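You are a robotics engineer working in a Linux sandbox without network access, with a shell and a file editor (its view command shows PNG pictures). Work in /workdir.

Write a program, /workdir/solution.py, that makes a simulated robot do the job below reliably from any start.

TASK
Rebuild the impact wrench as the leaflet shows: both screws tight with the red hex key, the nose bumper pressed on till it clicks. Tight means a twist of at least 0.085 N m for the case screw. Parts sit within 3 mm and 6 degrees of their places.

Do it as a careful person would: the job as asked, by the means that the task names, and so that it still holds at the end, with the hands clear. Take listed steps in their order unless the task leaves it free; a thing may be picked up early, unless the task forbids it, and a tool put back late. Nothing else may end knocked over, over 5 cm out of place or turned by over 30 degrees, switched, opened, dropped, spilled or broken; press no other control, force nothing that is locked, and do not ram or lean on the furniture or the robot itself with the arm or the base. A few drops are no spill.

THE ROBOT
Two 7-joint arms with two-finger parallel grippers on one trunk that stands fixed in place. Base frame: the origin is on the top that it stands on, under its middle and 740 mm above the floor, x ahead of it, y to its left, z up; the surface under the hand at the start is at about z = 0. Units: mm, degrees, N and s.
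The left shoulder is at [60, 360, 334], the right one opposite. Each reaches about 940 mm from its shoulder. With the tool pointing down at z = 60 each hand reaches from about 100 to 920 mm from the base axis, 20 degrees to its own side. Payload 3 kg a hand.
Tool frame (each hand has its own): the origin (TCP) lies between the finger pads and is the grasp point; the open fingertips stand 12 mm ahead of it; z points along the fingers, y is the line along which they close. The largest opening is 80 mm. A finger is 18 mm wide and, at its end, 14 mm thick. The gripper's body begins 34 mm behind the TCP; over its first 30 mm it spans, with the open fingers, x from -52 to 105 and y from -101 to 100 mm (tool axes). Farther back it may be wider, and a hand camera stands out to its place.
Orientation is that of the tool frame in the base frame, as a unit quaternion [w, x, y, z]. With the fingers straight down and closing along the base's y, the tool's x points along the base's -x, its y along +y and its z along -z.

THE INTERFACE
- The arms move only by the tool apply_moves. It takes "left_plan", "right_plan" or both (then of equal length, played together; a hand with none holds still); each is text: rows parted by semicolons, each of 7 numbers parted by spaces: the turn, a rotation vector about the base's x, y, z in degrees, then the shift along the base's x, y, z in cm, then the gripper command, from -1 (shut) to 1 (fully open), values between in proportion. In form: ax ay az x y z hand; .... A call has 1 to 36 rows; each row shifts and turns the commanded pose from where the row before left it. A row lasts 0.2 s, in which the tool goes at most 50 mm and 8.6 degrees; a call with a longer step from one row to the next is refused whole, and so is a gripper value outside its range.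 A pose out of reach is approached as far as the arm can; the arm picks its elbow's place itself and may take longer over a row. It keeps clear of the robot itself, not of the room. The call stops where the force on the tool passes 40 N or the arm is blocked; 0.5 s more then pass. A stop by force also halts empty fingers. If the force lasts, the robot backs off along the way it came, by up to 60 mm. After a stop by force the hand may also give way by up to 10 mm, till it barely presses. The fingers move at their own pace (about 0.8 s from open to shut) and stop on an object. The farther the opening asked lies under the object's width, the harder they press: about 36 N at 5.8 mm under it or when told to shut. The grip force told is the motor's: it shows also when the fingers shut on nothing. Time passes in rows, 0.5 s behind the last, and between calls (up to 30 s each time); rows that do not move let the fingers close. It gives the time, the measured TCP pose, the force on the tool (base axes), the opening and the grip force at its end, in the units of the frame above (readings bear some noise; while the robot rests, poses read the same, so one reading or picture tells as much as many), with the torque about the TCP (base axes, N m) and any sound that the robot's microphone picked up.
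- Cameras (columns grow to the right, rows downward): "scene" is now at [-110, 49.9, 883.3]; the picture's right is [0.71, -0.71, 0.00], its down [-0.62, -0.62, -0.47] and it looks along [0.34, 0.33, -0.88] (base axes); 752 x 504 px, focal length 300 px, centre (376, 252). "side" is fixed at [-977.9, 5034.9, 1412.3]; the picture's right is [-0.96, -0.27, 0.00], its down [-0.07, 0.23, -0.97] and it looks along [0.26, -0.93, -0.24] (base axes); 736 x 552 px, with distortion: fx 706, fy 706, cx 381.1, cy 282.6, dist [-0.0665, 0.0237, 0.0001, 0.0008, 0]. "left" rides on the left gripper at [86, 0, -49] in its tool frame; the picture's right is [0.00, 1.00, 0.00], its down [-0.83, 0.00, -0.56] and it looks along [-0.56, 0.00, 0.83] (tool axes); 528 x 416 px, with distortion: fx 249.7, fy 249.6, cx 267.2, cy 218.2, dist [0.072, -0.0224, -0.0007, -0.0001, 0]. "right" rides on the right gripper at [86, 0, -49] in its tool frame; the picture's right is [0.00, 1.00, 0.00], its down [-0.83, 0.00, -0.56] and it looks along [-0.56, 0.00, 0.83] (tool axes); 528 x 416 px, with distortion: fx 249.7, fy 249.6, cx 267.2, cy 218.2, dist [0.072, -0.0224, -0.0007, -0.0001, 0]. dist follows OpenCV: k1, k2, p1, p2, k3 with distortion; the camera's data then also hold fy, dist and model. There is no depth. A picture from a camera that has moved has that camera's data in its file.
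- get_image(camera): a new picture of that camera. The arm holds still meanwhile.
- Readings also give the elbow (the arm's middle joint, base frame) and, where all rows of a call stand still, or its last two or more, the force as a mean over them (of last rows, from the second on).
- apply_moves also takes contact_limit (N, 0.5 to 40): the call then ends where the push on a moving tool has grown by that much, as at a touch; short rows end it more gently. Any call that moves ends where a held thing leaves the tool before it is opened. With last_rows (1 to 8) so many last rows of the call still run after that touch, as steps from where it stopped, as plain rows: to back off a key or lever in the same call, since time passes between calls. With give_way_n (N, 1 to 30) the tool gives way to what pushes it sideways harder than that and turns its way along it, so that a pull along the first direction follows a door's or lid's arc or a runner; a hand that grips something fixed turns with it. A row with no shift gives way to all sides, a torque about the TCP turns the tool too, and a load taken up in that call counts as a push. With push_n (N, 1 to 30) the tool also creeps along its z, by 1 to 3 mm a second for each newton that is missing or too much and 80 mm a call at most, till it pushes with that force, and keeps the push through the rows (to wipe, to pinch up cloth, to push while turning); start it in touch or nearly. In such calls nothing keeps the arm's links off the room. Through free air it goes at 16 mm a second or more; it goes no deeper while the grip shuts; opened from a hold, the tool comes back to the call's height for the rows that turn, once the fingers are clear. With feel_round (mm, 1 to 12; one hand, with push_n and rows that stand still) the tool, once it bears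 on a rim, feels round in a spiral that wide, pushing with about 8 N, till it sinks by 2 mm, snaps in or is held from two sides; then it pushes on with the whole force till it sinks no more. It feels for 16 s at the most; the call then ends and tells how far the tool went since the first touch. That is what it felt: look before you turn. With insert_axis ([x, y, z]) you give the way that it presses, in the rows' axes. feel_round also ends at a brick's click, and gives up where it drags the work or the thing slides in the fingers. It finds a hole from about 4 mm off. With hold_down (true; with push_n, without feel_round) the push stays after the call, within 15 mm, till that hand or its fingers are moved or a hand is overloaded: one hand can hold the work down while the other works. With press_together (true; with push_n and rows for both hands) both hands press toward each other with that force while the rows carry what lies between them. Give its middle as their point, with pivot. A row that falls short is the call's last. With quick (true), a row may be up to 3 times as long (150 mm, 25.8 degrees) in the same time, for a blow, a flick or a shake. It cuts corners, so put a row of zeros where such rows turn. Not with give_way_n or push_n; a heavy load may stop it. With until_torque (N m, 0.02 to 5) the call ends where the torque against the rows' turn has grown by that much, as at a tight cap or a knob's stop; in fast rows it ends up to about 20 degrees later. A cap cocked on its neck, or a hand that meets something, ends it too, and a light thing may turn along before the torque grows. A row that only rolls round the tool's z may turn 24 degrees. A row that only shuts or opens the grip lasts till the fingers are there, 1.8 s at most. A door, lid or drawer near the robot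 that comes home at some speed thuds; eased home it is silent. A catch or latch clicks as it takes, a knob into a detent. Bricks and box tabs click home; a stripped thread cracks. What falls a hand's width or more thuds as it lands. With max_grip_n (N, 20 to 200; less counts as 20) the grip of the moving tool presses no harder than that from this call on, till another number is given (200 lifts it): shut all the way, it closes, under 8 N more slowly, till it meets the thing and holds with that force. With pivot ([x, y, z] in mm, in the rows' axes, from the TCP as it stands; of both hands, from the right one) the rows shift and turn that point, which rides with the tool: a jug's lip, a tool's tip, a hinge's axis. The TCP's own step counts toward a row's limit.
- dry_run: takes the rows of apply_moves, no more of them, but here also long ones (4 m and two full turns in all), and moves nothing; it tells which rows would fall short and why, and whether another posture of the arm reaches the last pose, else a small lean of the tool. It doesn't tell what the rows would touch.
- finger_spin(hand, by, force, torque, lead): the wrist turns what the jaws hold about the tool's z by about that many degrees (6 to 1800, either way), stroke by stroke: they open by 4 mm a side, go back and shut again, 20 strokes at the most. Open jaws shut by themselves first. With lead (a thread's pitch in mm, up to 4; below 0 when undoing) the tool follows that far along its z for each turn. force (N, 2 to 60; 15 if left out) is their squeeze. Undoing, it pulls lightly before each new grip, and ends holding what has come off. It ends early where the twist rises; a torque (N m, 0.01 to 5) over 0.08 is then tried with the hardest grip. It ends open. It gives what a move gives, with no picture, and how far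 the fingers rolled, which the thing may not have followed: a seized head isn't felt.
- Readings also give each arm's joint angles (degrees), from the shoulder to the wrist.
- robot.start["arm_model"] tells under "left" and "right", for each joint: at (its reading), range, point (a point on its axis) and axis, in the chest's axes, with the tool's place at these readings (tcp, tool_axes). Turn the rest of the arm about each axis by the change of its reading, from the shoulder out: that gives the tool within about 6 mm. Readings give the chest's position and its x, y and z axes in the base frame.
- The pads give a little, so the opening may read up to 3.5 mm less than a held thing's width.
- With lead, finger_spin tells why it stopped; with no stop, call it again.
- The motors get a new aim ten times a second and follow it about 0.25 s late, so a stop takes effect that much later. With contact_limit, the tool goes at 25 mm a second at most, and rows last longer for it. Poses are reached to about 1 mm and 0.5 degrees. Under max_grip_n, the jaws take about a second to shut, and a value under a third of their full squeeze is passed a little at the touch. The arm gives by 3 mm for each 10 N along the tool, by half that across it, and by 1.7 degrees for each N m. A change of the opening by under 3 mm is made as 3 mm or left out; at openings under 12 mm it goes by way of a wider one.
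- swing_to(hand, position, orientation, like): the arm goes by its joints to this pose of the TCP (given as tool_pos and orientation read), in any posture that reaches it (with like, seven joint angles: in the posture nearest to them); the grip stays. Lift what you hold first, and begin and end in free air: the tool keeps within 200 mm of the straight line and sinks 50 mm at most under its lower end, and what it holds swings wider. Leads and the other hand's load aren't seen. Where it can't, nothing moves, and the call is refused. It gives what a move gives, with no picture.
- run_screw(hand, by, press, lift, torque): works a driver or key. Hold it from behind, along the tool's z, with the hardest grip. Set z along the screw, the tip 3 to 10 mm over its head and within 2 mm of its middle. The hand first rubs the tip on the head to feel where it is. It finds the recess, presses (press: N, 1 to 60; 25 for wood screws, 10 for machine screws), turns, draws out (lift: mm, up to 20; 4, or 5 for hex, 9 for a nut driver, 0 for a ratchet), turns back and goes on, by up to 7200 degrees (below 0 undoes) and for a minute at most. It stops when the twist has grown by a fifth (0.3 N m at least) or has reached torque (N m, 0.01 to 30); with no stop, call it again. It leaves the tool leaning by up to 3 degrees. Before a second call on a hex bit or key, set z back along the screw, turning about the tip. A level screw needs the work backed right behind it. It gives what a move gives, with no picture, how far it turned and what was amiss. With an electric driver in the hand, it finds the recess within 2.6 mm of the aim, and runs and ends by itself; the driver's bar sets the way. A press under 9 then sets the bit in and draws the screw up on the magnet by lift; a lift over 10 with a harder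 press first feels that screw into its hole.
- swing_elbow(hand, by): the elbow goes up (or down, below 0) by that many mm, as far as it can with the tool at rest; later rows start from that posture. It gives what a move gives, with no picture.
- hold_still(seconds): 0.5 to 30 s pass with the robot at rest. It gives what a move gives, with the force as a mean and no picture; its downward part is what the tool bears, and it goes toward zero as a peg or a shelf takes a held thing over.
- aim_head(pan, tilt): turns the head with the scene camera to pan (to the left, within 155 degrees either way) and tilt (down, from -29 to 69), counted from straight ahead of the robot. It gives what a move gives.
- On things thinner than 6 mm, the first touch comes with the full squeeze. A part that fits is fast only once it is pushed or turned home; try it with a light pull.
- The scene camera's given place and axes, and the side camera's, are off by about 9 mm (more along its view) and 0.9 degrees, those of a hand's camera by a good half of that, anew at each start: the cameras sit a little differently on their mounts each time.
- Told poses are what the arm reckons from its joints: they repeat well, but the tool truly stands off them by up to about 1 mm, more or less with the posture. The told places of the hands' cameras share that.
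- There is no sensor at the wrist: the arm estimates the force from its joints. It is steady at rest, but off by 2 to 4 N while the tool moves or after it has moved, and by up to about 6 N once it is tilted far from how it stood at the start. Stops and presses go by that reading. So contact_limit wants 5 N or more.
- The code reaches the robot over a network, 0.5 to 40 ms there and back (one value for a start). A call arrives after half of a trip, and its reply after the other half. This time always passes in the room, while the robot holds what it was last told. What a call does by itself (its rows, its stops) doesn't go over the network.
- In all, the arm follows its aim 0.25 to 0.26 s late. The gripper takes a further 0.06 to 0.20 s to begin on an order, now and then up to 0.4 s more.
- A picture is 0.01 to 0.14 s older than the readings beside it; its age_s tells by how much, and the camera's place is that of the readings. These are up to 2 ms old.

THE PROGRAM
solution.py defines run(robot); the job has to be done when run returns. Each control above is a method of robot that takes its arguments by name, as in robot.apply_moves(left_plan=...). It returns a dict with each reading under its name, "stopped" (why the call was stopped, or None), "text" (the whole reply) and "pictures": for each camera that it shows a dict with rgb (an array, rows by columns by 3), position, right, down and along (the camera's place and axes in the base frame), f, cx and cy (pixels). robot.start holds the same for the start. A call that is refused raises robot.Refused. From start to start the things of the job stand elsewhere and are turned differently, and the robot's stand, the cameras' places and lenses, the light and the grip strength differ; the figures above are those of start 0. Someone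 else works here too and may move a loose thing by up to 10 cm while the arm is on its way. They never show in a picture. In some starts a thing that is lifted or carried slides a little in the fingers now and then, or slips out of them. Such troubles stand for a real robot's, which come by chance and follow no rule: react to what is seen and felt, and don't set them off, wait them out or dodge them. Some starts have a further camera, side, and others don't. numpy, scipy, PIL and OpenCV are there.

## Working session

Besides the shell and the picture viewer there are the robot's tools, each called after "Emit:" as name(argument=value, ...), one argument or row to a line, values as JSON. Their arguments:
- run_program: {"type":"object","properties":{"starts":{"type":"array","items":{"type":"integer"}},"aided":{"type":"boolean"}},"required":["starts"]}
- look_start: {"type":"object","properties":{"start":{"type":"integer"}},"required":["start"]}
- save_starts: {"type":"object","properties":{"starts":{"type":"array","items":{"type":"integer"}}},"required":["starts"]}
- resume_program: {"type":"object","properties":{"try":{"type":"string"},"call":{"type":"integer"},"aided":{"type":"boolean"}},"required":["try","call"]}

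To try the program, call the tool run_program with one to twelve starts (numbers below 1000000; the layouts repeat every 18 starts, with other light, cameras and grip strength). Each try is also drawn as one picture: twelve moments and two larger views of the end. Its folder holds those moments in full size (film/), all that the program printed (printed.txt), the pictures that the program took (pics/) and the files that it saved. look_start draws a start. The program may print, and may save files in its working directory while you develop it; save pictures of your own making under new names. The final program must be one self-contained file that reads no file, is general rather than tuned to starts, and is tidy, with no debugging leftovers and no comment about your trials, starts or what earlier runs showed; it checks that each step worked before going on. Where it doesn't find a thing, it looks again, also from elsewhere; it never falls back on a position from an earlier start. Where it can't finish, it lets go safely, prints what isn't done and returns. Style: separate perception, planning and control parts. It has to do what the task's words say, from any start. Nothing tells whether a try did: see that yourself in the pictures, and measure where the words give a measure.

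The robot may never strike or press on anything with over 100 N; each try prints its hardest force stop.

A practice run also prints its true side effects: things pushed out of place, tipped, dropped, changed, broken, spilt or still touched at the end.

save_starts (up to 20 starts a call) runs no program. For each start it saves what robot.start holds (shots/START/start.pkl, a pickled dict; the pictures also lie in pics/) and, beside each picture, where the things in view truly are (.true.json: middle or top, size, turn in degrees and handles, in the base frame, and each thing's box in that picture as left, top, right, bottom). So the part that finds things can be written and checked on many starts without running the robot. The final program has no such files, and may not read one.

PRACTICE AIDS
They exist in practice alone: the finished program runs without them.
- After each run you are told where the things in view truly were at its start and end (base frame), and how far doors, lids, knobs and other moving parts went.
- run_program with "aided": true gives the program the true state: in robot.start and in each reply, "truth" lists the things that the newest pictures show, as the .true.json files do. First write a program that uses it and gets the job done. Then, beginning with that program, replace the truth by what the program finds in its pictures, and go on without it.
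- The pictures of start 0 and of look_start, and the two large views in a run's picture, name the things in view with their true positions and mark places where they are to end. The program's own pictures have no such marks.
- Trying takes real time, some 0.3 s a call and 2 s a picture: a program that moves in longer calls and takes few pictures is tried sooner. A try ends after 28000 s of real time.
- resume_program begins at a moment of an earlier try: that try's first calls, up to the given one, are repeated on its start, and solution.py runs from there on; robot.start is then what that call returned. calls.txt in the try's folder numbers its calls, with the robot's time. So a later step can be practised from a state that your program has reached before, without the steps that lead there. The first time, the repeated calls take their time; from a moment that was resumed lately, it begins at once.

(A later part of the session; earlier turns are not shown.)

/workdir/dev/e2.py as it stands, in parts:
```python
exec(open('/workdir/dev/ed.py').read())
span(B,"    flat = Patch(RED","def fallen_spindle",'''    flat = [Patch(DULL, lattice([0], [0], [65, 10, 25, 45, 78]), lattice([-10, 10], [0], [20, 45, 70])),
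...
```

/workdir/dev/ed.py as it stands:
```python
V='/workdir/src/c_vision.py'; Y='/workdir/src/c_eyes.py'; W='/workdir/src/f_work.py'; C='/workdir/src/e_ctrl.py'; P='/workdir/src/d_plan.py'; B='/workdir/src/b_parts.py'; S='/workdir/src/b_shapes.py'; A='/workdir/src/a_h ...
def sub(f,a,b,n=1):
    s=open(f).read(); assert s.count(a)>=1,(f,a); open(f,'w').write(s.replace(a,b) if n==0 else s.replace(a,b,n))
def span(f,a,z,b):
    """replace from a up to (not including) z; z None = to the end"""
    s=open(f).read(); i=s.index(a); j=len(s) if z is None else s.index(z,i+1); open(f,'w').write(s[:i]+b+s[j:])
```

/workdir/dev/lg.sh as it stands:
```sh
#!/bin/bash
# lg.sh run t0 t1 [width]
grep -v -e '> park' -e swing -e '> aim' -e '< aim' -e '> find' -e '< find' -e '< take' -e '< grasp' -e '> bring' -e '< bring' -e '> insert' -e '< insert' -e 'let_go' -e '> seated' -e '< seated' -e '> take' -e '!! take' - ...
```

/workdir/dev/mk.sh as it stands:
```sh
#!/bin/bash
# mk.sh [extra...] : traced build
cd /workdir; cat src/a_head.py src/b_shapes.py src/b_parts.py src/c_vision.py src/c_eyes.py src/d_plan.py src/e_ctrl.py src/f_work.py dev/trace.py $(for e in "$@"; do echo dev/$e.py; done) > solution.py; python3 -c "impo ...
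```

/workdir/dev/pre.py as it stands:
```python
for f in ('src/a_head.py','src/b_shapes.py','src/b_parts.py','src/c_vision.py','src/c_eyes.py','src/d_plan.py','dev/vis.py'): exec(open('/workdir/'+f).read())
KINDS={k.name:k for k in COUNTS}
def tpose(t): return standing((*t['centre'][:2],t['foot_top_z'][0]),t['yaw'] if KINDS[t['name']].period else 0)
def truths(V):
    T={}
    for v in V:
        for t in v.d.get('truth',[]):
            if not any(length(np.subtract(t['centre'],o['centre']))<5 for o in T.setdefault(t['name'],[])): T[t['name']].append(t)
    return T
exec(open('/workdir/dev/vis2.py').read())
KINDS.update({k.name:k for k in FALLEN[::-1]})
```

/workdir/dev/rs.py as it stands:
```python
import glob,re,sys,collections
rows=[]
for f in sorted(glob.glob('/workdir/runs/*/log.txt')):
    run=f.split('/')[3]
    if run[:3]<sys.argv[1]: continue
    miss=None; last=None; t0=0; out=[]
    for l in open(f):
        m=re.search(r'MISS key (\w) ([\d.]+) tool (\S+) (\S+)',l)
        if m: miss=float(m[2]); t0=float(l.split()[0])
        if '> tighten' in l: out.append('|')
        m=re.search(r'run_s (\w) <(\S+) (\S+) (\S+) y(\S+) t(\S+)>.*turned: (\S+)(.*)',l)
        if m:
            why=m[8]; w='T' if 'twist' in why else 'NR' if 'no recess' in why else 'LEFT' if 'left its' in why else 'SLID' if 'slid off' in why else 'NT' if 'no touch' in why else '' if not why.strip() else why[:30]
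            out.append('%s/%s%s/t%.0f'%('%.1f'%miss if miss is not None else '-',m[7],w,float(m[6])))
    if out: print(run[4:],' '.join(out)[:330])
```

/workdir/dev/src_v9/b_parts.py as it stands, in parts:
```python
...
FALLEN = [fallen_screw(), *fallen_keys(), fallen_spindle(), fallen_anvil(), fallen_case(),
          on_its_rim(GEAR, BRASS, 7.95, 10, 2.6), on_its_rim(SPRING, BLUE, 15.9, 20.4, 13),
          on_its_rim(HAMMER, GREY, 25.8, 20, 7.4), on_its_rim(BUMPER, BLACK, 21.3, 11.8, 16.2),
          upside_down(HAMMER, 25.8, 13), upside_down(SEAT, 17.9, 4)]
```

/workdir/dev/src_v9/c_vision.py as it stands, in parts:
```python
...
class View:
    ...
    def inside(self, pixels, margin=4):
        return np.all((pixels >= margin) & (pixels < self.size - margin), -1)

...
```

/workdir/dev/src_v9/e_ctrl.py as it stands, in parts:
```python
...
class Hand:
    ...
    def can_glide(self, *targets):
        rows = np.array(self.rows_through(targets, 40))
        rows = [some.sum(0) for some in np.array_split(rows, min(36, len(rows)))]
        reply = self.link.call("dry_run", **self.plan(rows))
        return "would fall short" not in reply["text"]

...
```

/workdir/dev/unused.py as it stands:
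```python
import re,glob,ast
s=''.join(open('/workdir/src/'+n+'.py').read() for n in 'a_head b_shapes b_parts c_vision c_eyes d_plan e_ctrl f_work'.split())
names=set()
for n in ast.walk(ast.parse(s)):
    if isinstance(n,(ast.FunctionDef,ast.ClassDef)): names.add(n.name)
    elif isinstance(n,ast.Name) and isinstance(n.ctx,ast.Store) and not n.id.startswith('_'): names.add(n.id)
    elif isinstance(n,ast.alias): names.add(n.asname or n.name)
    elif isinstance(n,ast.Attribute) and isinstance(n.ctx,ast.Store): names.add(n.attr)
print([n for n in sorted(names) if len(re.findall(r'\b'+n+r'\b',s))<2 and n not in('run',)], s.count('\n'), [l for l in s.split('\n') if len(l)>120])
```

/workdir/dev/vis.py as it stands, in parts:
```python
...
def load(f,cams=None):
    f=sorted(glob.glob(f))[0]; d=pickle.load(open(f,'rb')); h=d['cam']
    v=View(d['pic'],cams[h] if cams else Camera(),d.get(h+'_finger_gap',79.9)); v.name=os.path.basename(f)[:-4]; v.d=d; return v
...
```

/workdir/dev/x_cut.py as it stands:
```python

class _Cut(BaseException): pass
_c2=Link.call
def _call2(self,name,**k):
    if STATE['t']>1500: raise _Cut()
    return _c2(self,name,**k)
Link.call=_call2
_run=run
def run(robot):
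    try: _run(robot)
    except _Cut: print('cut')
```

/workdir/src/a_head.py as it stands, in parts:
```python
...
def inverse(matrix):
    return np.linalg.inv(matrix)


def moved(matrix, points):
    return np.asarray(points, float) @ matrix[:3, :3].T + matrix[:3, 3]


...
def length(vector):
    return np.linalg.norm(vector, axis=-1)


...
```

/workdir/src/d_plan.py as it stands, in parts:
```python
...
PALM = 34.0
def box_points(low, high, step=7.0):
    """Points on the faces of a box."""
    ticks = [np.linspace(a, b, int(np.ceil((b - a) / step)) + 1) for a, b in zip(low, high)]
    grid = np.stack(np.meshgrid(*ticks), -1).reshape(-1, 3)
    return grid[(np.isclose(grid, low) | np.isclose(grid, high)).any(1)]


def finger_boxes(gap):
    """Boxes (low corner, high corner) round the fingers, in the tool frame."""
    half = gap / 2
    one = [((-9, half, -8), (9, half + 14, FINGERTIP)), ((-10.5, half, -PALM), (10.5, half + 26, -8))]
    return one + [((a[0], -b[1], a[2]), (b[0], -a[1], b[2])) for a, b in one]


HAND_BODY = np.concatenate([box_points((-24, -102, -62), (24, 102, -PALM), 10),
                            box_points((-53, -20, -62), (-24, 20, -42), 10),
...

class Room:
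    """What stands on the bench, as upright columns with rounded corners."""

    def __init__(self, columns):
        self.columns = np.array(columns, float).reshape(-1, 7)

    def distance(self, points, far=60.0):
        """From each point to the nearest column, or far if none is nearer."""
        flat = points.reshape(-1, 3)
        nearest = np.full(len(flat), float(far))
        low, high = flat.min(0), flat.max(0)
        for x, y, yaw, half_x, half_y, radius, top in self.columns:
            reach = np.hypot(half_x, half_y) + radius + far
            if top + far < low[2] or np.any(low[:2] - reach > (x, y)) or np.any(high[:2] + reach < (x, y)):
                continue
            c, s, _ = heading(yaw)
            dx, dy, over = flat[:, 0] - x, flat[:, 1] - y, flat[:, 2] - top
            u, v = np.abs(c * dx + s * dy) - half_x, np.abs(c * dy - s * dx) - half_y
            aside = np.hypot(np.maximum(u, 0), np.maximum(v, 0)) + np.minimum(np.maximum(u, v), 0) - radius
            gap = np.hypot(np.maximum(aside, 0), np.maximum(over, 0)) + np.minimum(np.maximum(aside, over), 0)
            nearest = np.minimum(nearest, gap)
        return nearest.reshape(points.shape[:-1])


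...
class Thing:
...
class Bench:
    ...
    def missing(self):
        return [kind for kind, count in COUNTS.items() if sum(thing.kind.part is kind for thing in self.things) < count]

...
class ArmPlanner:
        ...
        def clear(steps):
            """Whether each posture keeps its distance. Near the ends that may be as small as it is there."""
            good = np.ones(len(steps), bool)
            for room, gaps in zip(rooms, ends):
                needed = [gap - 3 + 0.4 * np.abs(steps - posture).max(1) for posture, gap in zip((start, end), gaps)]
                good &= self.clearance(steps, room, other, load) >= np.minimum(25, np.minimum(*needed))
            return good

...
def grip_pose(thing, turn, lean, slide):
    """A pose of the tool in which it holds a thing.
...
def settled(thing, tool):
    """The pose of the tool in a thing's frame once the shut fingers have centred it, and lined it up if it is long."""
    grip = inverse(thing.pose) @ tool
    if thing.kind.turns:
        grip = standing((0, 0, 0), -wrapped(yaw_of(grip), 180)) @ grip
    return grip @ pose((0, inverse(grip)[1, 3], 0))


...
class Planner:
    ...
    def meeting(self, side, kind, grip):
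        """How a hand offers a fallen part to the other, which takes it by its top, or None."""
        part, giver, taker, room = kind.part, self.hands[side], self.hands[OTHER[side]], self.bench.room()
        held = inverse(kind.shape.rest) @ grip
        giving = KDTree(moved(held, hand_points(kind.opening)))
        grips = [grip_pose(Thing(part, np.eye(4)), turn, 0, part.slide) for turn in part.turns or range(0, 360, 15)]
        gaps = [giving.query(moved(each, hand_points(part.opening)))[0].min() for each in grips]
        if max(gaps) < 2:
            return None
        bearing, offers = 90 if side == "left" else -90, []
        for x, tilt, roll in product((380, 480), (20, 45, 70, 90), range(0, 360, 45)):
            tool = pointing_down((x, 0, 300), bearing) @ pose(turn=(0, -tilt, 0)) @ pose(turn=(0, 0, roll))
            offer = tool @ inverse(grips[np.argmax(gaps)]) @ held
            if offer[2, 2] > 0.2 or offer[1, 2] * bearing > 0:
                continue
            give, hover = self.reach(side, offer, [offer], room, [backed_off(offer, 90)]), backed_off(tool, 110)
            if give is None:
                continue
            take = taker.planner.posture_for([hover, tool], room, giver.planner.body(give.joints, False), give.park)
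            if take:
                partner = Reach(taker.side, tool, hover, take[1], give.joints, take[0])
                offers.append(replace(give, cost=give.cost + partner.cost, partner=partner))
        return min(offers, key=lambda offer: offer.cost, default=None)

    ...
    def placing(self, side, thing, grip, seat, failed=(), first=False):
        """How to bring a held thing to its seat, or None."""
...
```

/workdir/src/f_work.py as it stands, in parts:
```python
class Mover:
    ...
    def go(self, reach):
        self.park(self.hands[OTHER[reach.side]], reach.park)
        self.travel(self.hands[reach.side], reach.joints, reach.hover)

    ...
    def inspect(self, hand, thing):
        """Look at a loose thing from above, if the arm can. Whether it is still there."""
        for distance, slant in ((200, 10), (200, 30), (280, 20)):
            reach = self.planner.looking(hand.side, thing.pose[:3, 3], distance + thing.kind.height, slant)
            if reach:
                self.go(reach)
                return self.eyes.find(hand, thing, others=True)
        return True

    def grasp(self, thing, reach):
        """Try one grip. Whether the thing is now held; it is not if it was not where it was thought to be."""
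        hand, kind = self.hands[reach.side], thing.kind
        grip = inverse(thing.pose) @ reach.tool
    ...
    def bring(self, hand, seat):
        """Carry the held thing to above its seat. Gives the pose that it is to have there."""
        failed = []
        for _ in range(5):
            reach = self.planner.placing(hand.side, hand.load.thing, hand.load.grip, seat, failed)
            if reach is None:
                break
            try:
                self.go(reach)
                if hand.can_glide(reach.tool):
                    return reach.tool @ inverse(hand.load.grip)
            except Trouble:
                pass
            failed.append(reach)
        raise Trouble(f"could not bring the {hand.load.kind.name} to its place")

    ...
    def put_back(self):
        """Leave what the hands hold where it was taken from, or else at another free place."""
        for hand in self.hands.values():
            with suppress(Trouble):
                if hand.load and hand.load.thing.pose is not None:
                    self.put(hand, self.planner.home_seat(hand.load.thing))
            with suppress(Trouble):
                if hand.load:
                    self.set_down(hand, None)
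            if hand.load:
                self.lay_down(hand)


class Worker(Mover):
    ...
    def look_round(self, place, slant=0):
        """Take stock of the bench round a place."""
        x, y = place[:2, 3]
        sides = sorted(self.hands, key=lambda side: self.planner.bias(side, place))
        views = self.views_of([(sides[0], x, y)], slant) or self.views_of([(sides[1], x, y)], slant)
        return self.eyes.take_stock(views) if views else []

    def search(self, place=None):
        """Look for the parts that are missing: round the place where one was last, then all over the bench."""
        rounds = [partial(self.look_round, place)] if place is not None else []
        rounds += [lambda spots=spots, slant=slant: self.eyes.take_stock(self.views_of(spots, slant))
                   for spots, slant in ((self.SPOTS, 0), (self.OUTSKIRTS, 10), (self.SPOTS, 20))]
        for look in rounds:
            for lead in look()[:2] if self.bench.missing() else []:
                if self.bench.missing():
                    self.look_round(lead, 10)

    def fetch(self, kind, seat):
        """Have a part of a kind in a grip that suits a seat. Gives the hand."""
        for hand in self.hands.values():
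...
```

```bash
cd /workdir && rm -rf dev/src_v10 && cp -r src dev/src_v10 && cat > /tmp/e1.py <<'EOF'
exec(open('/workdir/dev/ed.py').read())
span(P,'HAND_BODY = np.concatenate','class Room:','''HAND_BOXES = [((-24, -102, -62), (24, 102, -PALM)), ((-53, -20, -62), (-24, 20, -42)),
              ((64, -18, -62), (94, 18, -PALM)), ((94, -18, -70), (108, 18, -50))]
WRIST_BOXES = [((-32, -102, -110), (32, 102, -62)), ((-53, -50, -200), (108, 50, -62))]
HAND_BODY = np.concatenate([box_points(*box, 10) for box in HAND_BOXES])


def hand_points(gap):
    return np.concatenate([HAND_BODY] + [box_points(*box) for box in finger_boxes(gap)])


def hand_distance(points, gap):
    """How near points, given in the tool frame, come to a hand. It is zero if one lies inside."""
    low, high = np.array(HAND_BOXES + WRIST_BOXES + finger_boxes(gap), float).transpose(1, 0, 2)
    return length(points[:, None] - np.clip(points[:, None], low, high)).min()


''')
sub(P,'''        giving = KDTree(moved(held, hand_points(kind.opening)))
''','')
sub(P,'''        gaps = [giving.query(moved(each, hand_points(part.opening)))[0].min() for each in grips]
''','''        gaps = [min(hand_distance(moved(inverse(held) @ each, hand_points(part.opening)), kind.opening),
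                    hand_distance(moved(inverse(each) @ held, hand_points(kind.opening)), part.opening))
                for each in grips]
''')
sub(W,'''            reach = self.planner.placing(hand.side, hand.load.thing, hand.load.grip, seat, failed)
            if reach is None:
                break
''','''            placing = partial(self.planner.placing, hand.side, hand.load.thing, hand.load.grip, seat)
            reach = placing(failed) or failed and placing()
            if not reach:
                break
''')
sub(W,'''            try:
                self.go(reach)
                if hand.can_glide(reach.tool):
                    return reach.tool @ inverse(hand.load.grip)
            except Trouble:
                pass
''','''            with suppress(Trouble):
                self.go(reach)
                if hand.can_glide(reach.tool):
                    return reach.tool @ inverse(hand.load.grip)
                hand.planner.barred.append(reach.joints)
''')
sub(W,'''                if self.bench.missing():
                    self.look_round(lead, 10)
''','''                if self.bench.missing():
                    self.look_round(lead, 10)
        if self.bench.missing():
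            self.bench.doubted.clear()
''')
EOF
python3 /tmp/e1.py; grep -n KDTree src/*.py
cat > /tmp/t1.py <<'EOF'
exec(open('/workdir/dev/pre.py').read())
from scipy.spatial import KDTree
for kind in FALLEN:
    if kind.handy: continue
    th=Thing(kind,np.eye(4)); part=kind.part
    for lean in (0,20,-24):
      out=[]
      for turn in (kind.turns or (0,))[:2]:
        tool=grip_pose(th,turn,lean,0); held=inverse(kind.shape.rest)@settled(th,tool)
        grips=[grip_pose(Thing(part,np.eye(4)),t,0,part.slide) for t in part.turns or range(0,360,15)]
        g=KDTree(moved(held,hand_points(kind.opening)))
        old=[g.query(moved(e,hand_points(part.opening)))[0].min() for e in grips]
        new=[min(hand_distance(moved(inverse(held)@e,hand_points(part.opening)),kind.opening),hand_distance(moved(inverse(e)@held,hand_points(kind.opening)),part.opening)) for e in grips]
        out.append('turn%d old %.1f new %.1f'%(turn,max(old),max(new)))
      print(kind.name,kind.width,kind.floor,lean,out)
EOF
python3 /tmp/t1.py
```

```text
src/a_head.py:15:from scipy.spatial import KDTree
fallen case screw 6 0.7 0 ['turn0 old 18.4 new 17.8', 'turn180 old 4.2 new 0.0']
fallen case screw 6 0.7 20 ['turn0 old 21.3 new 21.1', 'turn180 old 3.9 new 0.0']
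fallen case screw 6 0.7 -24 ['turn0 old 4.9 new 0.0', 'turn180 old 18.6 new 18.3']
fallen red hex key 6 1 0 ['turn0 old 6.2 new 6.2', 'turn180 old 2.8 new 0.0']
fallen red hex key 6 1 20 ['turn0 old 28.3 new 28.3', 'turn180 old 2.5 new 0.0']
fallen red hex key 6 1 -24 ['turn0 old 1.0 new 0.0', 'turn180 old 6.8 new 4.2']
fallen red hex key 15 60 0 ['turn0 old 2.2 new 1.1', 'turn180 old 9.2 new 0.0']
fallen red hex key 15 60 20 ['turn0 old 13.7 new 13.7', 'turn180 old 4.6 new 0.0']
fallen red hex key 15 60 -24 ['turn0 old 2.1 new 0.0', 'turn180 old 14.7 new 14.7']
fallen red hex key 6 80 0 ['turn0 old 64.0 new 64.0', 'turn180 old 64.0 new 64.0']
fallen red hex key 6 80 20 ['turn0 old 64.3 new 64.3', 'turn180 old 64.3 new 64.3']
fallen red hex key 6 80 -24 ['turn0 old 64.4 new 64.4', 'turn180 old 64.4 new 64.4']
fallen ring gear spindle 54 14 0 ['turn0 old 21.8 new 21.7', 'turn180 old 15.7 new 15.5']
fallen ring gear spindle 54 14 20 ['turn0 old 32.1 new 32.1', 'turn180 old 3.4 new 0.0']
fallen ring gear spindle 54 14 -24 ['turn0 old 17.2 new 17.0', 'turn180 old 32.8 new 32.8']
fallen striking hammer 51.6 13 0 ['turn0 old 35.3 new 35.2']
fallen striking hammer 51.6 13 20 ['turn0 old 27.3 new 27.1']
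fallen striking hammer 51.6 13 -24 ['turn0 old 25.1 new 24.9']
fallen spring seat 35.8 4 0 ['turn0 old 19.7 new 19.5']
fallen spring seat 35.8 4 20 ['turn0 old 19.1 new 19.1']
fallen spring seat 35.8 4 -24 ['turn0 old 19.5 new 19.5']
```

```bash
cd /workdir && cat runs/049_start114/printed.txt | head -30; grep -n "Gone\|STOCK\|!!" runs/049_start114/log.txt | sed -n 12,50p | cut -c1-170
```

```text
cat: runs/049_start114/printed.txt: No such file or directory
grep: runs/049_start114/log.txt: No such file or directory
```

```bash
cd /workdir && ls runs | tail -30; diff -r src dev/src_v10 | head -80; ls runs/049* | head -30
```

```text
041_start92
042_start93
043_start93
044_start94
044_start95
045_start108
045_start109
045_start111
045_start113
045_start116
045_start117
046_start117
047_start117
048_start117
049_start110
049_start112
049_start114
049_start115
049_start118
049_start119
049_start120
049_start121
050_start112
050_start115
050_start118
050_start119
051_start122
051_start123
051_start137
051_start139
diff -r src/d_plan.py dev/src_v10/d_plan.py
137,140c137,140
< HAND_BOXES = [((-24, -102, -62), (24, 102, -PALM)), ((-53, -20, -62), (-24, 20, -42)),
<               ((64, -18, -62), (94, 18, -PALM)), ((94, -18, -70), (108, 18, -50))]
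< WRIST_BOXES = [((-32, -102, -110), (32, 102, -62)), ((-53, -50, -200), (108, 50, -62))]
< HAND_BODY = np.concatenate([box_points(*box, 10) for box in HAND_BOXES])
---
> HAND_BODY = np.concatenate([box_points((-24, -102, -62), (24, 102, -PALM), 10),
>                             box_points((-53, -20, -62), (-24, 20, -42), 10),
>                             box_points((64, -18, -62), (94, 18, -PALM), 10),
>                             box_points((94, -18, -70), (108, 18, -50), 10)])
147,152d146
< def hand_distance(points, gap):
<     """How near points, given in the tool frame, come to a hand. It is zero if one lies inside."""
<     low, high = np.array(HAND_BOXES + WRIST_BOXES + finger_boxes(gap), float).transpose(1, 0, 2)
<     return length(points[:, None] - np.clip(points[:, None], low, high)).min()
< 
< 
659a654
>         giving = KDTree(moved(held, hand_points(kind.opening)))
661,663c656
<         gaps = [min(hand_distance(moved(inverse(held) @ each, hand_points(part.opening)), kind.opening),
<                     hand_distance(moved(inverse(each) @ held, hand_points(kind.opening)), part.opening))
<                 for each in grips]
---
>         gaps = [giving.query(moved(each, hand_points(part.opening)))[0].min() for each in grips]
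diff -r src/f_work.py dev/src_v10/f_work.py
115,117c115,116
<             placing = partial(self.planner.placing, hand.side, hand.load.thing, hand.load.grip, seat)
<             reach = placing(failed) or failed and placing()
<             if not reach:
---
>             reach = self.planner.placing(hand.side, hand.load.thing, hand.load.grip, seat, failed)
>             if reach is None:
119c118
<             with suppress(Trouble):
---
>             try:
123c122,123
<                 hand.planner.barred.append(reach.joints)
---
>             except Trouble:
>                 pass
345,346d344
<         if self.bench.missing():
<             self.bench.doubted.clear()
runs/049_start110:

runs/049_start112:

runs/049_start114:

runs/049_start115:

runs/049_start118:

runs/049_start119:

runs/049_start120:

runs/049_start121:
```

```bash
cd /workdir && sed -i '/^from scipy.spatial import KDTree$/d' src/a_head.py && sed -n 1,36p src/a_head.py && sed 's/>1500/>2300/' dev/x_cut.py > dev/x_cut2.py && bash dev/mk.sh x_cut2 && python3 dev/unused.py; find runs/0[0-3]* runs/04[1-8]* -name '*.pkl' | wc -l; sync
```

```text
"""Rebuild the impact wrench on its jig, following the steps of the leaflet.

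Lengths are mm, angles degrees and poses 4 x 4 matrices in the base frame.
The sections: geometry, shapes, the parts of the job, perception, planning and control.
"""
from contextlib import suppress
from copy import copy
from dataclasses import dataclass, field, replace
from functools import cached_property, partial
from itertools import product

import cv2
import numpy as np
from scipy import ndimage
from scipy.spatial.transform import Rotation


class Trouble(Exception):
    """A step did not work out."""


class Refusal(Trouble):
    """The robot would not take a call."""


    """A part is not where it was: it has slipped out of the fingers, or someone has moved it."""

    def __init__(self, kind, place):
        super().__init__(f"the {kind.name} does not stay where it is meant to be")
        self.kind, self.place = kind, place


# =============================================================================
# Geometry
# =============================================================================
['__post_init__'] 2488 []
6211
```

Emit:
run_program(
  starts=[124,125,126,127,128,129],
)

```text
start 124: the program ran to its end; ended at 2301 s after 985 calls; force stops 0; side effects: wrench key is still touched; picture: runs/052_start124/film.png
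truly, at the start (base frame, mm): planet gear middle [122.0, 195.0, 5.0], turned 149.0 degrees; planet gear middle [365.0, 94.0, 5.0], turned -28.0 degrees; planet gear middle [277.0, 173.0, 5.0], turned 64.0 degrees; ring gear spindle middle [435.0, 144.0, 34.0], turned -14.0 degrees; spring seat middle [84.0, -43.0, 6.0], turned -25.0 degrees; hammer spring middle [186.0, 63.0, 11.0], turned 169.0 degrees; striking hammer middle [336.0, 31.0, 13.0], turned -59.0 degrees; square drive anvil middle [338.0, 168.0, 25.0], turned -29.0 degrees; thrust washer middle [290.0, -225.0, 14.0], turned -90.0 degrees; hammer case middle [455.0, -287.0, 46.0], turned 129.0 degrees; case screw middle [225.0, -285.0, 40.0], turned -90.0 degrees; case screw middle [225.0, -335.0, 40.0], turned -90.0 degrees; nose bumper middle [156.0, -172.0, 6.0], turned -156.0 degrees; leaflet middle [679.0, -120.0, 133.0], turned -89.0 degrees
truly, at the end (base frame, mm): planet gear middle [278.0, -112.0, 75.0], turned 89.0 degrees; planet gear middle [298.0, -100.0, 75.0], turned -87.0 degrees; planet gear middle [279.0, -88.0, 75.0], turned -25.0 degrees; ring gear spindle middle [286.0, -100.0, 104.0], turned 3.0 degrees; spring seat middle [286.0, -100.0, 92.0], turned -24.0 degrees; hammer spring middle [286.0, -100.0, 100.0], turned 140.0 degrees; striking hammer middle [286.0, -100.0, 125.0], turned -89.0 degrees; square drive anvil middle [286.0, -100.0, 155.0], turned -87.0 degrees; thrust washer middle [286.0, -100.0, 140.0], turned -120.0 degrees; hammer case middle [285.0, -99.0, 116.0], turned 90.0 degrees; case screw middle [285.0, -141.0, 100.0], turned 98.0 degrees; case screw middle [285.0, -59.0, 104.0], turned -124.0 degrees; nose bumper middle [156.0, -172.0, 6.0], turned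 -156.0 degrees; red hex key middle [284.0, -56.0, 206.0], turned -57.0 degrees; leaflet middle [679.0, -120.0, 133.0], turned -89.0 degrees
t1669 #744 Trouble a screw does not come tight
cut

start 125: the program ran to its end; ended at 2114 s after 1058 calls; force stops 1, the hardest at 56 N; side effects: none; picture: runs/052_start125/film.png
truly, at the start (base frame, mm): planet gear middle [368.0, 61.0, 5.0], turned 155.0 degrees; planet gear middle [246.0, -4.0, 5.0], turned 156.0 degrees; planet gear middle [460.0, 84.0, 5.0], turned -154.0 degrees; ring gear spindle middle [368.0, 135.0, 34.0], turned 37.0 degrees; spring seat middle [126.0, 76.0, 6.0], turned -178.0 degrees; hammer spring middle [258.0, 74.0, 11.0], turned 169.0 degrees; striking hammer middle [369.0, 243.0, 13.0], turned 147.0 degrees; square drive anvil middle [233.0, 226.0, 25.0], turned 42.0 degrees; thrust washer middle [290.0, -225.0, 14.0], turned -90.0 degrees; hammer case middle [414.0, -254.0, 46.0], turned 59.0 degrees; case screw middle [225.0, -285.0, 40.0], turned -90.0 degrees; case screw middle [225.0, -335.0, 40.0], turned -90.0 degrees; nose bumper middle [76.0, -153.0, 6.0], turned -68.0 degrees; leaflet middle [623.0, -33.0, 133.0], turned -95.0 degrees; red hex key middle [225.0, -410.0, 62.0], turned 0.0 degrees
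truly, at the end (base frame, mm): planet gear middle [278.0, -88.0, 75.0], turned 51.0 degrees; planet gear middle [298.0, -100.0, 75.0], turned -98.0 degrees; planet gear middle [279.0, -112.0, 75.0], turned 86.0 degrees; ring gear spindle middle [285.0, -100.0, 104.0], turned -86.0 degrees; spring seat middle [285.0, -99.0, 92.0], turned 25.0 degrees; hammer spring middle [285.0, -100.0, 100.0], turned 152.0 degrees; striking hammer middle [285.0, -100.0, 125.0], turned 87.0 degrees; square drive anvil middle [284.0, -100.0, 155.0], turned 90.0 degrees; thrust washer middle [284.0, -100.0, 140.0], turned -104.0 degrees; hammer case middle [284.0, -100.0, 116.0], turned 90.0 degrees; case screw middle [285.0, -59.0, 100.0], turned -79.0 degrees; case screw middle [285.0, -141.0, 100.0], turned 73.0 degrees; nose bumper middle [284.0, -100.0, 154.0], turned -68.0 degrees; red hex key middle [223.0, -410.0, 62.0], turned 0.0 degrees; leaflet middle [623.0, -33.0, 133.0], turned -95.0 degrees
t244 #167 Gone the spring seat does not stay where it is meant to be
t275 #187 Gone the spring seat does not stay where it is meant to be

start 126: the program ran to its end; ended at 1300 s after 696 calls; force stops 0; side effects: none; picture: runs/052_start126/film.png
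truly, at the start (base frame, mm): planet gear middle [369.0, 388.0, 5.0], turned -153.0 degrees; planet gear middle [140.0, 166.0, 5.0], turned -161.0 degrees; planet gear middle [236.0, 452.0, 5.0], turned -137.0 degrees; ring gear spindle middle [432.0, 508.0, 34.0], turned -16.0 degrees; spring seat middle [292.0, 497.0, 6.0], turned 2.0 degrees; hammer spring middle [356.0, 245.0, 11.0], turned -99.0 degrees; striking hammer middle [270.0, 278.0, 13.0], turned 108.0 degrees; square drive anvil middle [142.0, 467.0, 25.0], turned 94.0 degrees; thrust washer middle [290.0, 25.0, 14.0], turned -90.0 degrees; hammer case middle [382.0, 14.0, 46.0], turned -49.0 degrees; case screw middle [225.0, -35.0, 40.0], turned -90.0 degrees; case screw middle [225.0, -85.0, 40.0], turned -90.0 degrees; nose bumper middle [327.0, -100.0, 6.0], turned 65.0 degrees; leaflet middle [609.0, 209.0, 133.0], turned -97.0 degrees; red hex key middle [225.0, -160.0, 62.0], turned 0.0 degrees
truly, at the end (base frame, mm): planet gear middle [278.0, 161.0, 75.0], turned 89.0 degrees; planet gear middle [298.0, 150.0, 75.0], turned 150.0 degrees; planet gear middle [278.0, 139.0, 75.0], turned 141.0 degrees; ring gear spindle middle [286.0, 149.0, 104.0], turned -24.0 degrees; spring seat middle [286.0, 149.0, 92.0], turned -49.0 degrees; hammer spring middle [286.0, 149.0, 100.0], turned -93.0 degrees; striking hammer middle [286.0, 149.0, 125.0], turned 95.0 degrees; square drive anvil middle [285.0, 149.0, 155.0], turned -90.0 degrees; thrust washer middle [285.0, 149.0, 140.0], turned -162.0 degrees; hammer case middle [285.0, 149.0, 116.0], turned -90.0 degrees; case screw middle [285.0, 109.0, 100.0], turned 74.0 degrees; case screw middle [285.0, 191.0, 100.0], turned -104.0 degrees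; nose bumper middle [285.0, 149.0, 154.0], turned 109.0 degrees; red hex key middle [226.0, -160.0, 62.0], turned 0.0 degrees; leaflet middle [609.0, 209.0, 133.0], turned -97.0 degrees
t105 #53 Gone the planet gear does not stay where it is meant to be

start 127: the program ran to its end; ended at 1873 s after 962 calls; force stops 0; side effects: none; picture: runs/052_start127/film.png
truly, at the start (base frame, mm): planet gear middle [342.0, 286.0, 5.0], turned -98.0 degrees; planet gear middle [319.0, 37.0, 5.0], turned -115.0 degrees; planet gear middle [466.0, 53.0, 5.0], turned -98.0 degrees; ring gear spindle middle [253.0, 35.0, 34.0], turned 1.0 degrees; spring seat middle [264.0, 209.0, 6.0], turned -27.0 degrees; hammer spring middle [167.0, 55.0, 11.0], turned 23.0 degrees; striking hammer middle [394.0, -225.0, 13.0], turned 168.0 degrees; square drive anvil middle [428.0, 115.0, 25.0], turned -31.0 degrees; thrust washer middle [290.0, -225.0, 14.0], turned -90.0 degrees; hammer case middle [117.0, -171.0, 46.0], turned 116.0 degrees; nose bumper middle [376.0, -333.0, 6.0], turned -123.0 degrees; red hex key middle [225.0, -410.0, 62.0], turned 0.0 degrees; leaflet middle [669.0, -145.0, 133.0], turned -85.0 degrees
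truly, at the end (base frame, mm): ring gear spindle middle [285.0, -99.0, 104.0], turned -28.0 degrees; spring seat middle [286.0, -99.0, 92.0], turned -41.0 degrees; hammer spring middle [286.0, -98.0, 100.0], turned 8.0 degrees; striking hammer middle [286.0, -99.0, 125.0], turned -89.0 degrees; square drive anvil middle [285.0, -99.0, 155.0], turned -90.0 degrees; hammer case middle [285.0, -100.0, 116.0], turned -91.0 degrees; case screw middle [285.0, -59.0, 100.0], turned -33.0 degrees; case screw middle [285.0, -141.0, 100.0], turned -173.0 degrees; nose bumper middle [285.0, -100.0, 154.0], turned 158.0 degrees; red hex key middle [224.0, -410.0, 62.0], turned 0.0 degrees
t1230 #688 Gone the red hex key does not stay where it is meant to be
t1251 #701 Gone the red hex key does not stay where it is meant to be

start 128: the program ran to its end; ended at 2006 s after 1152 calls; force stops 0; side effects: none; picture: runs/052_start128/film.png
truly, at the start (base frame, mm): planet gear middle [488.0, 207.0, 5.0], turned 170.0 degrees; planet gear middle [204.0, -68.0, 5.0], turned -76.0 degrees; planet gear middle [524.0, 251.0, 5.0], turned -5.0 degrees; ring gear spindle middle [336.0, 144.0, 34.0], turned -145.0 degrees; spring seat middle [157.0, 127.0, 6.0], turned 157.0 degrees; hammer spring middle [102.0, 217.0, 11.0], turned -16.0 degrees; striking hammer middle [296.0, 279.0, 13.0], turned 177.0 degrees; square drive anvil middle [506.0, 84.0, 25.0], turned 147.0 degrees; thrust washer middle [290.0, -125.0, 14.0], turned -90.0 degrees; hammer case middle [379.0, -139.0, 46.0], turned -172.0 degrees; case screw middle [225.0, -185.0, 40.0], turned -90.0 degrees; nose bumper middle [349.0, -284.0, 6.0], turned -13.0 degrees; leaflet middle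 [648.0, -86.0, 133.0], turned -91.0 degrees; red hex key middle [225.0, -310.0, 62.0], turned 0.0 degrees
truly, at the end (base frame, mm): planet gear middle [278.0, 12.0, 75.0], turned 35.0 degrees; planet gear middle [298.0, 0.0, 75.0], turned -121.0 degrees; ring gear spindle middle [284.0, 1.0, 104.0], turned 141.0 degrees; spring seat middle [284.0, 1.0, 92.0], turned 157.0 degrees; hammer spring middle [285.0, 1.0, 100.0], turned -37.0 degrees; striking hammer middle [284.0, 2.0, 125.0], turned -89.0 degrees; square drive anvil middle [284.0, 1.0, 155.0], turned 91.0 degrees; thrust washer middle [284.0, 2.0, 140.0], turned 32.0 degrees; hammer case middle [157.0, 448.0, 31.0], turned -141.0 degrees; case screw middle [225.0, -185.0, 40.0], turned -90.0 degrees; case screw middle [225.0, -235.0, 40.0], turned -90.0 degrees; nose bumper middle [349.0, -284.0, 6.0], turned -13.0 degrees
t344 #266 Gone the hammer case does not stay where it is meant to be
t636 #437 Trouble the hammer case is not to be seen
t742 #489 Trouble there is no room for the hand round the fallen hammer case
t861 #558 Trouble the hammer case is not to be seen
t965 #610 Trouble there is no room for the hand round the fallen hammer case
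t1093 #680 Trouble the hammer case is not to be seen
t1252 #758 Trouble the hammer case is not to be seen
t1348 #808 Trouble there is no room for the hand round the fallen hammer case
t1446 #858 Trouble there is no room for the hand round the fallen hammer case
t1570 #928 Trouble the hammer case is not to be seen
t1711 #1001 Trouble the hammer case is not to be seen
t1870 #1079 Trouble there is no room for the hand round the fallen hammer case
t1998 #1149 Trouble the hammer case is not to be seen
t1998 #1149 Trouble the hammer case is not to be seen
Stopped because the hammer case is not to be seen. Not done: fit a hammer case; fit a case screw; fit a case screw; tighten a case screw; tighten a case screw; put the key back; press the nose bumper on; check the anvil.

start 129: the program ran to its end; ended at 1073 s after 615 calls; force stops 0; side effects: none; picture: runs/052_start129/film.png
truly, at the start (base frame, mm): planet gear middle [439.0, 302.0, 5.0], turned 36.0 degrees; planet gear middle [178.0, -97.0, 5.0], turned 59.0 degrees; planet gear middle [249.0, 314.0, 5.0], turned -80.0 degrees; ring gear spindle middle [277.0, 156.0, 34.0], turned -15.0 degrees; spring seat middle [455.0, 249.0, 6.0], turned -81.0 degrees; hammer spring middle [357.0, 87.0, 11.0], turned -61.0 degrees; striking hammer middle [128.0, 69.0, 13.0], turned 69.0 degrees; square drive anvil middle [383.0, 146.0, 25.0], turned -81.0 degrees; thrust washer middle [290.0, -125.0, 14.0], turned -90.0 degrees; hammer case middle [428.0, -174.0, 46.0], turned 30.0 degrees; case screw middle [225.0, -235.0, 40.0], turned -90.0 degrees; nose bumper middle [380.0, -304.0, 6.0], turned 151.0 degrees; leaflet middle [639.0, 85.0, 133.0], turned -92.0 degrees; red hex key middle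 [225.0, -310.0, 62.0], turned 0.0 degrees
truly, at the end (base frame, mm): planet gear middle [298.0, 0.0, 75.0], turned 74.0 degrees; ring gear spindle middle [284.0, 0.0, 104.0], turned -45.0 degrees; spring seat middle [284.0, 0.0, 92.0], turned -111.0 degrees; hammer spring middle [284.0, 0.0, 100.0], turned -136.0 degrees; square drive anvil middle [285.0, -1.0, 155.0], turned -91.0 degrees; thrust washer middle [285.0, 0.0, 140.0], turned 30.0 degrees; hammer case middle [285.0, -1.0, 116.0], turned 90.0 degrees; case screw middle [285.0, 41.0, 100.0], turned 175.0 degrees; case screw middle [285.0, -41.0, 100.0], turned 71.0 degrees; nose bumper middle [285.0, -1.0, 154.0], turned 77.0 degrees; red hex key middle [223.0, -310.0, 62.0], turned 1.0 degrees; leaflet middle [639.0, 85.0, 133.0], turned -92.0 degrees
```

```bash
cd /workdir; sync; python3 dev/rs.py 052 | cut -c1-220 | head -120
```

```text
start124 | -/294.0SLID/t4 -/0.0NR/t5 -/0.0NR/t6 -/273.0/t3 -/0.0NR/t1 -/0.0NR/t2 -/0.0NR/t2 -/283.0 | stopped: it turns freely an/t6 -/0.0NR/t1 -/0.0NR/t3 -/0.0NR/t2 -/0.0NR/t2 -/0.0NR/t2 -/0.0NR/t1 -/0.0NR/t1 | -/466.0/
start125 | -/0.0NR/t2 -/231.0SLID/t2 -/0.0SLID/t1 -/5.0T/t11 -/21.0NR/t0 -/668.0/t4 -/253.0/t4 -/0.0NR/t2 -/333.0/t4 -/98.0T/t3 -/5.0T/t3 | -/0.0NR/t5 -/287.0SLID/t10 -/0.0SLID/t2 -/492.0/t9 -/638.0/t8 -/301.0/t2 -/0.0NR
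start126 | -/381.0/t1 -/1211.0/t1 -/5.0T/t1 -/0.0NR/t1 -/5.0T/t0 | -/532.0/t1 -/240.0/t2 -/677.0T/t2 -/5.0T/t2
start127 | -/689.0/t2 -/0.0NR/t2 -/0.0NR/t1 -/0.0SLID/t1 -/0.0SLID/t3 -/0.0NR/t1 -/0.0NT/t1 -/181.0/t8 -/544.0/t9 -/412.0T/t10 -/4.0T/t11 | | | -/402.0/t2 -/0.0NR/t5 -/679.0/t3 -/111.0/t3 -/0.0T/t3 -/506.0/t5 -/5.0T/t2 -
start129 | -/282.0/t2 -/703.0/t1 -/480.0T/t2 -/0.0T/t1 | -/576.0/t2 -/391.0/t3 -/494.0/t5 -/81.0T/t5 -/0.0T/t5
```

View /workdir/runs/052_start128/film.png

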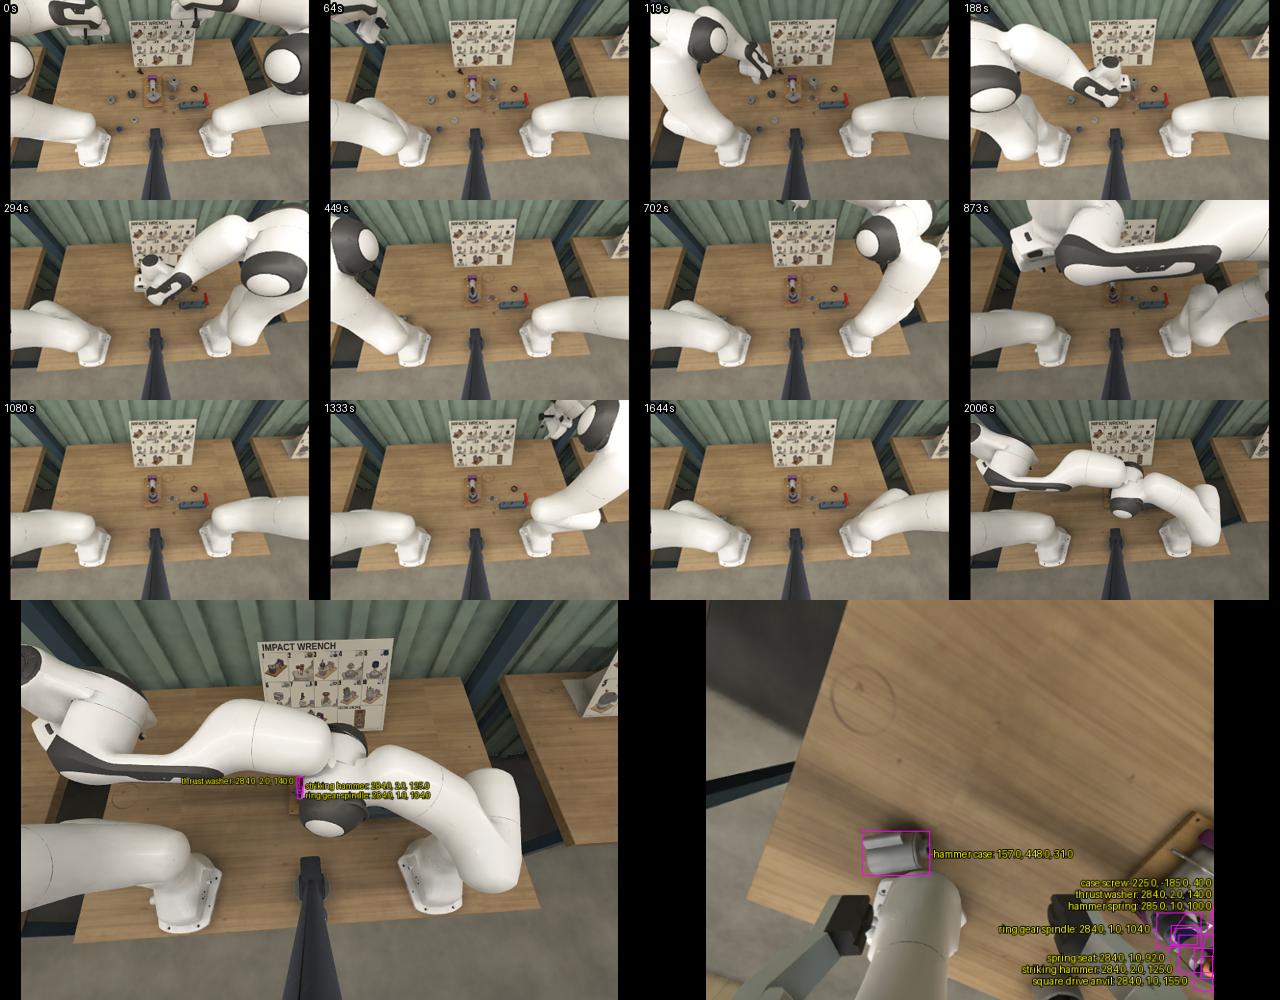

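```bash
cd /workdir && bash dev/lg.sh 052_start128 320 350 200 | head -40; grep -n "STOCK\|LEADS" runs/052_start128/log.txt | sed -n 14,50p | cut -c1-150
```

```text
320 #245 r <284.4 1.4 156.5 y-43.8 t0.9> F [0.1 0.7 1.3] gap 25.9 
321 #246 r <284.2 1.1 171.3 y-43.8 t0.9> F [0.3 1.5 1.2] gap 25.9 
322 #248 r <284.1 1.1 217 y-43.8 t0.9> F [0.5 0.7 0.9] gap 25.9 
322 M square drive anvil m0.55 [-0.4 0.1 -0.4 -0.3 0 0.1] 
322 > fit thrust washer seat<0 0 11 y0 t0>
322 > make_room washer<290.4 -124.1 12 y0 t0> seat<283.9 1.4 142 y91.9 t0> []
322 > grasp case<378.5 -138.2 0 y8.1 t0> Reach(right <378.5 -138.2 92.5 y8.1 t0> hover65 c4 q[31 -8 4 158 1 29 26.])
328 #252 r <378.9 -138.2 157.3 y8.3 t0.2> F [-0.1 0.9 0.5] gap 48.1 
328 M hammer case m0.70 [0.5 -0.7 0 0 0 -0.1] 
329 #254 r <378.9 -138.7 132.6 y7.9 t0.2> F [0 0.4 1 ] gap 48.1 
329 M hammer case m0.68 [-0.1 0 0 0 0 0 ] 
332 #257 r <378.6 -138.4 93 y8 t0.2> F [-0.9 0.8 2.2] gap 48.1 {cl: 8} 
333 #258 r <378.6 -138.5 93 y7.9 t0.2> F [-0.8 0.7 2.2] gap 31.8 
334 #259 r <378.4 -138.6 97.3 y8 t0.1> F [-0.5 0.6 -0.8] gap 31.8 
336 #261 r <378.3 -139 213.5 y7.9 t0.2> F [0.8 0.6 -2.2] gap 31.8 
336 > set_down right None
336 > put right seat<290 210 0 y0 t0>
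336 WAY 2 [38 35 -5 -45 -1 10 42.]
336 LEVEL 4 2 dq45
340 #263 r <289.9 210.8 215.6 y-0.1 t0> F [-0.2 0.5 -1.4] gap 31.8 
340 WAY 2 [21 -1 -22 0 10 -1 -6.]
343 #266 r <288.4 210.7 228.3 y0 t0.2> F [0.3 0.3 0.7] gap 40 
343 !! bring Gone('the hammer case does not stay where it is meant to be')
343 !! insert Gone('the hammer case does not stay where it is meant to be')
343 !! put Gone('the hammer case does not stay where it is meant to be')
343 !! set_down Gone('the hammer case does not stay where it is meant to be')
343 !! make_room Gone('the hammer case does not stay where it is meant to be')
343 > search <288.4 210.7 228.3 y0 t0.2>
346 #268 r <331.9 211.1 250.6 y0.3 t34.2> F [1 0.9 0 ] gap 79.9 
346 LEADS [<23.1 12.7 0 y-92.8 t0> <156.8 446.2 0 y67.3 t0>]
58:  73.7    STOCK + screw<227.2 -235.2 4.0 y0.0 t0.0> 
480: 346.3    LEADS [<23.1 12.7 -0.0 y-92.8 t0.0> <156.8 446.2 0.0 y67.3 t0.0>]
500: 387.5    LEADS [<173.8 453.7 -0.0 y-67.4 t0.0>]
514: 425.7    LEADS [<164.7 470.6 0.0 y-5.8 t0.0>]
606: 559.1      LEADS [<69.3 -315.6 0.0 y-58.8 t0.0>]
620: 597.5      LEADS [<144.4 440.4 0.0 y34.1 t0.0>]
637: 636.5      LEADS [<2.5 2.5 0.0 y-70.6 t0.0>]
667: 695.5      LEADS [<68.1 -314.9 0.0 y-63.3 t0.0> <167.5 463.6 -0.0 y-91.8 t0.0>]
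681: 732.0      LEADS [<173.0 462.4 -0.0 y-70.4 t0.0>]
684: 741.5      STOCK + case<154.4 446.9 0.0 y-49.2 t0.0> 
730: 823.0      LEADS [<142.9 442.2 -0.0 y30.1 t0.0>]
746: 861.2      LEADS [<-4.3 5.7 -0.0 y-63.5 t0.0>]
776: 917.0      LEADS [<166.9 465.2 0.0 y-91.0 t0.0> <72.9 -317.2 0.0 y-36.1 t0.0>]
790: 953.8      LEADS [<173.9 462.1 0.0 y-72.7 t0.0>]
793: 965.2      STOCK + case<154.8 447.1 0.0 y-49.6 t0.0> 
827:1012.0      LEADS [<69.6 -315.7 0.0 y-59.0 t0.0> <169.1 457.8 -0.0 y83.1 t0.0>]
841:1051.4      LEADS [<142.6 444.2 0.0 y27.6 t0.0>]
899:1190.5      LEADS [<161.8 468.5 0.0 y-4.2 t0.0>]
916:1233.4      LEADS [<404.1 676.3 -0.0 y89.8 t0.0>]
947:1297.8      LEADS [<146.1 456.6 0.0 y128.9 t0.0> <70.4 -317.3 0.0 y-52.4 t0.0>]
961:1336.4      LEADS [<164.2 471.3 -0.0 y-5.5 t0.0>]
965:1348.4      STOCK + case<154.6 447.1 0.0 y-50.3 t0.0> 
998:1394.6      LEADS [<68.6 -315.2 0.0 y-63.7 t0.0>]
1012:1433.1      LEADS [<164.4 471.7 -0.0 y-5.7 t0.0>]
1016:1445.8      STOCK + case<154.9 447.3 0.0 y-50.2 t0.0> 
1062:1528.7      LEADS [<161.3 469.5 -0.0 y1.7 t0.0>]
1108:1632.1      LEADS [<168.3 463.9 -0.0 y-67.9 t0.0> <69.1 -315.3 0.0 y-64.4 t0.0>]
1122:1670.7      LEADS [<163.0 469.6 -0.0 y-6.2 t0.0>]
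1139:1710.7      LEADS [<138.7 454.3 -0.0 y28.7 t0.0>]
1182:1806.9      LEADS [<161.8 468.3 -0.0 y-3.3 t0.0>]
1199:1851.4      LEADS [<-0.9 514.5 0.0 y-4.3 t0.0>]
1204:1870.5      STOCK + case<155.7 447.2 0.0 y-50.0 t0.0> 
1237:1917.0      LEADS [<169.4 457.5 -0.0 y-44.7 t0.0>]
1251:1956.0      LEADS [<144.3 441.2 -0.0 y31.7 t0.0>]
1268:1997.5      LEADS [<1.5 7.8 -0.0 y-70.9 t0.0>]
```

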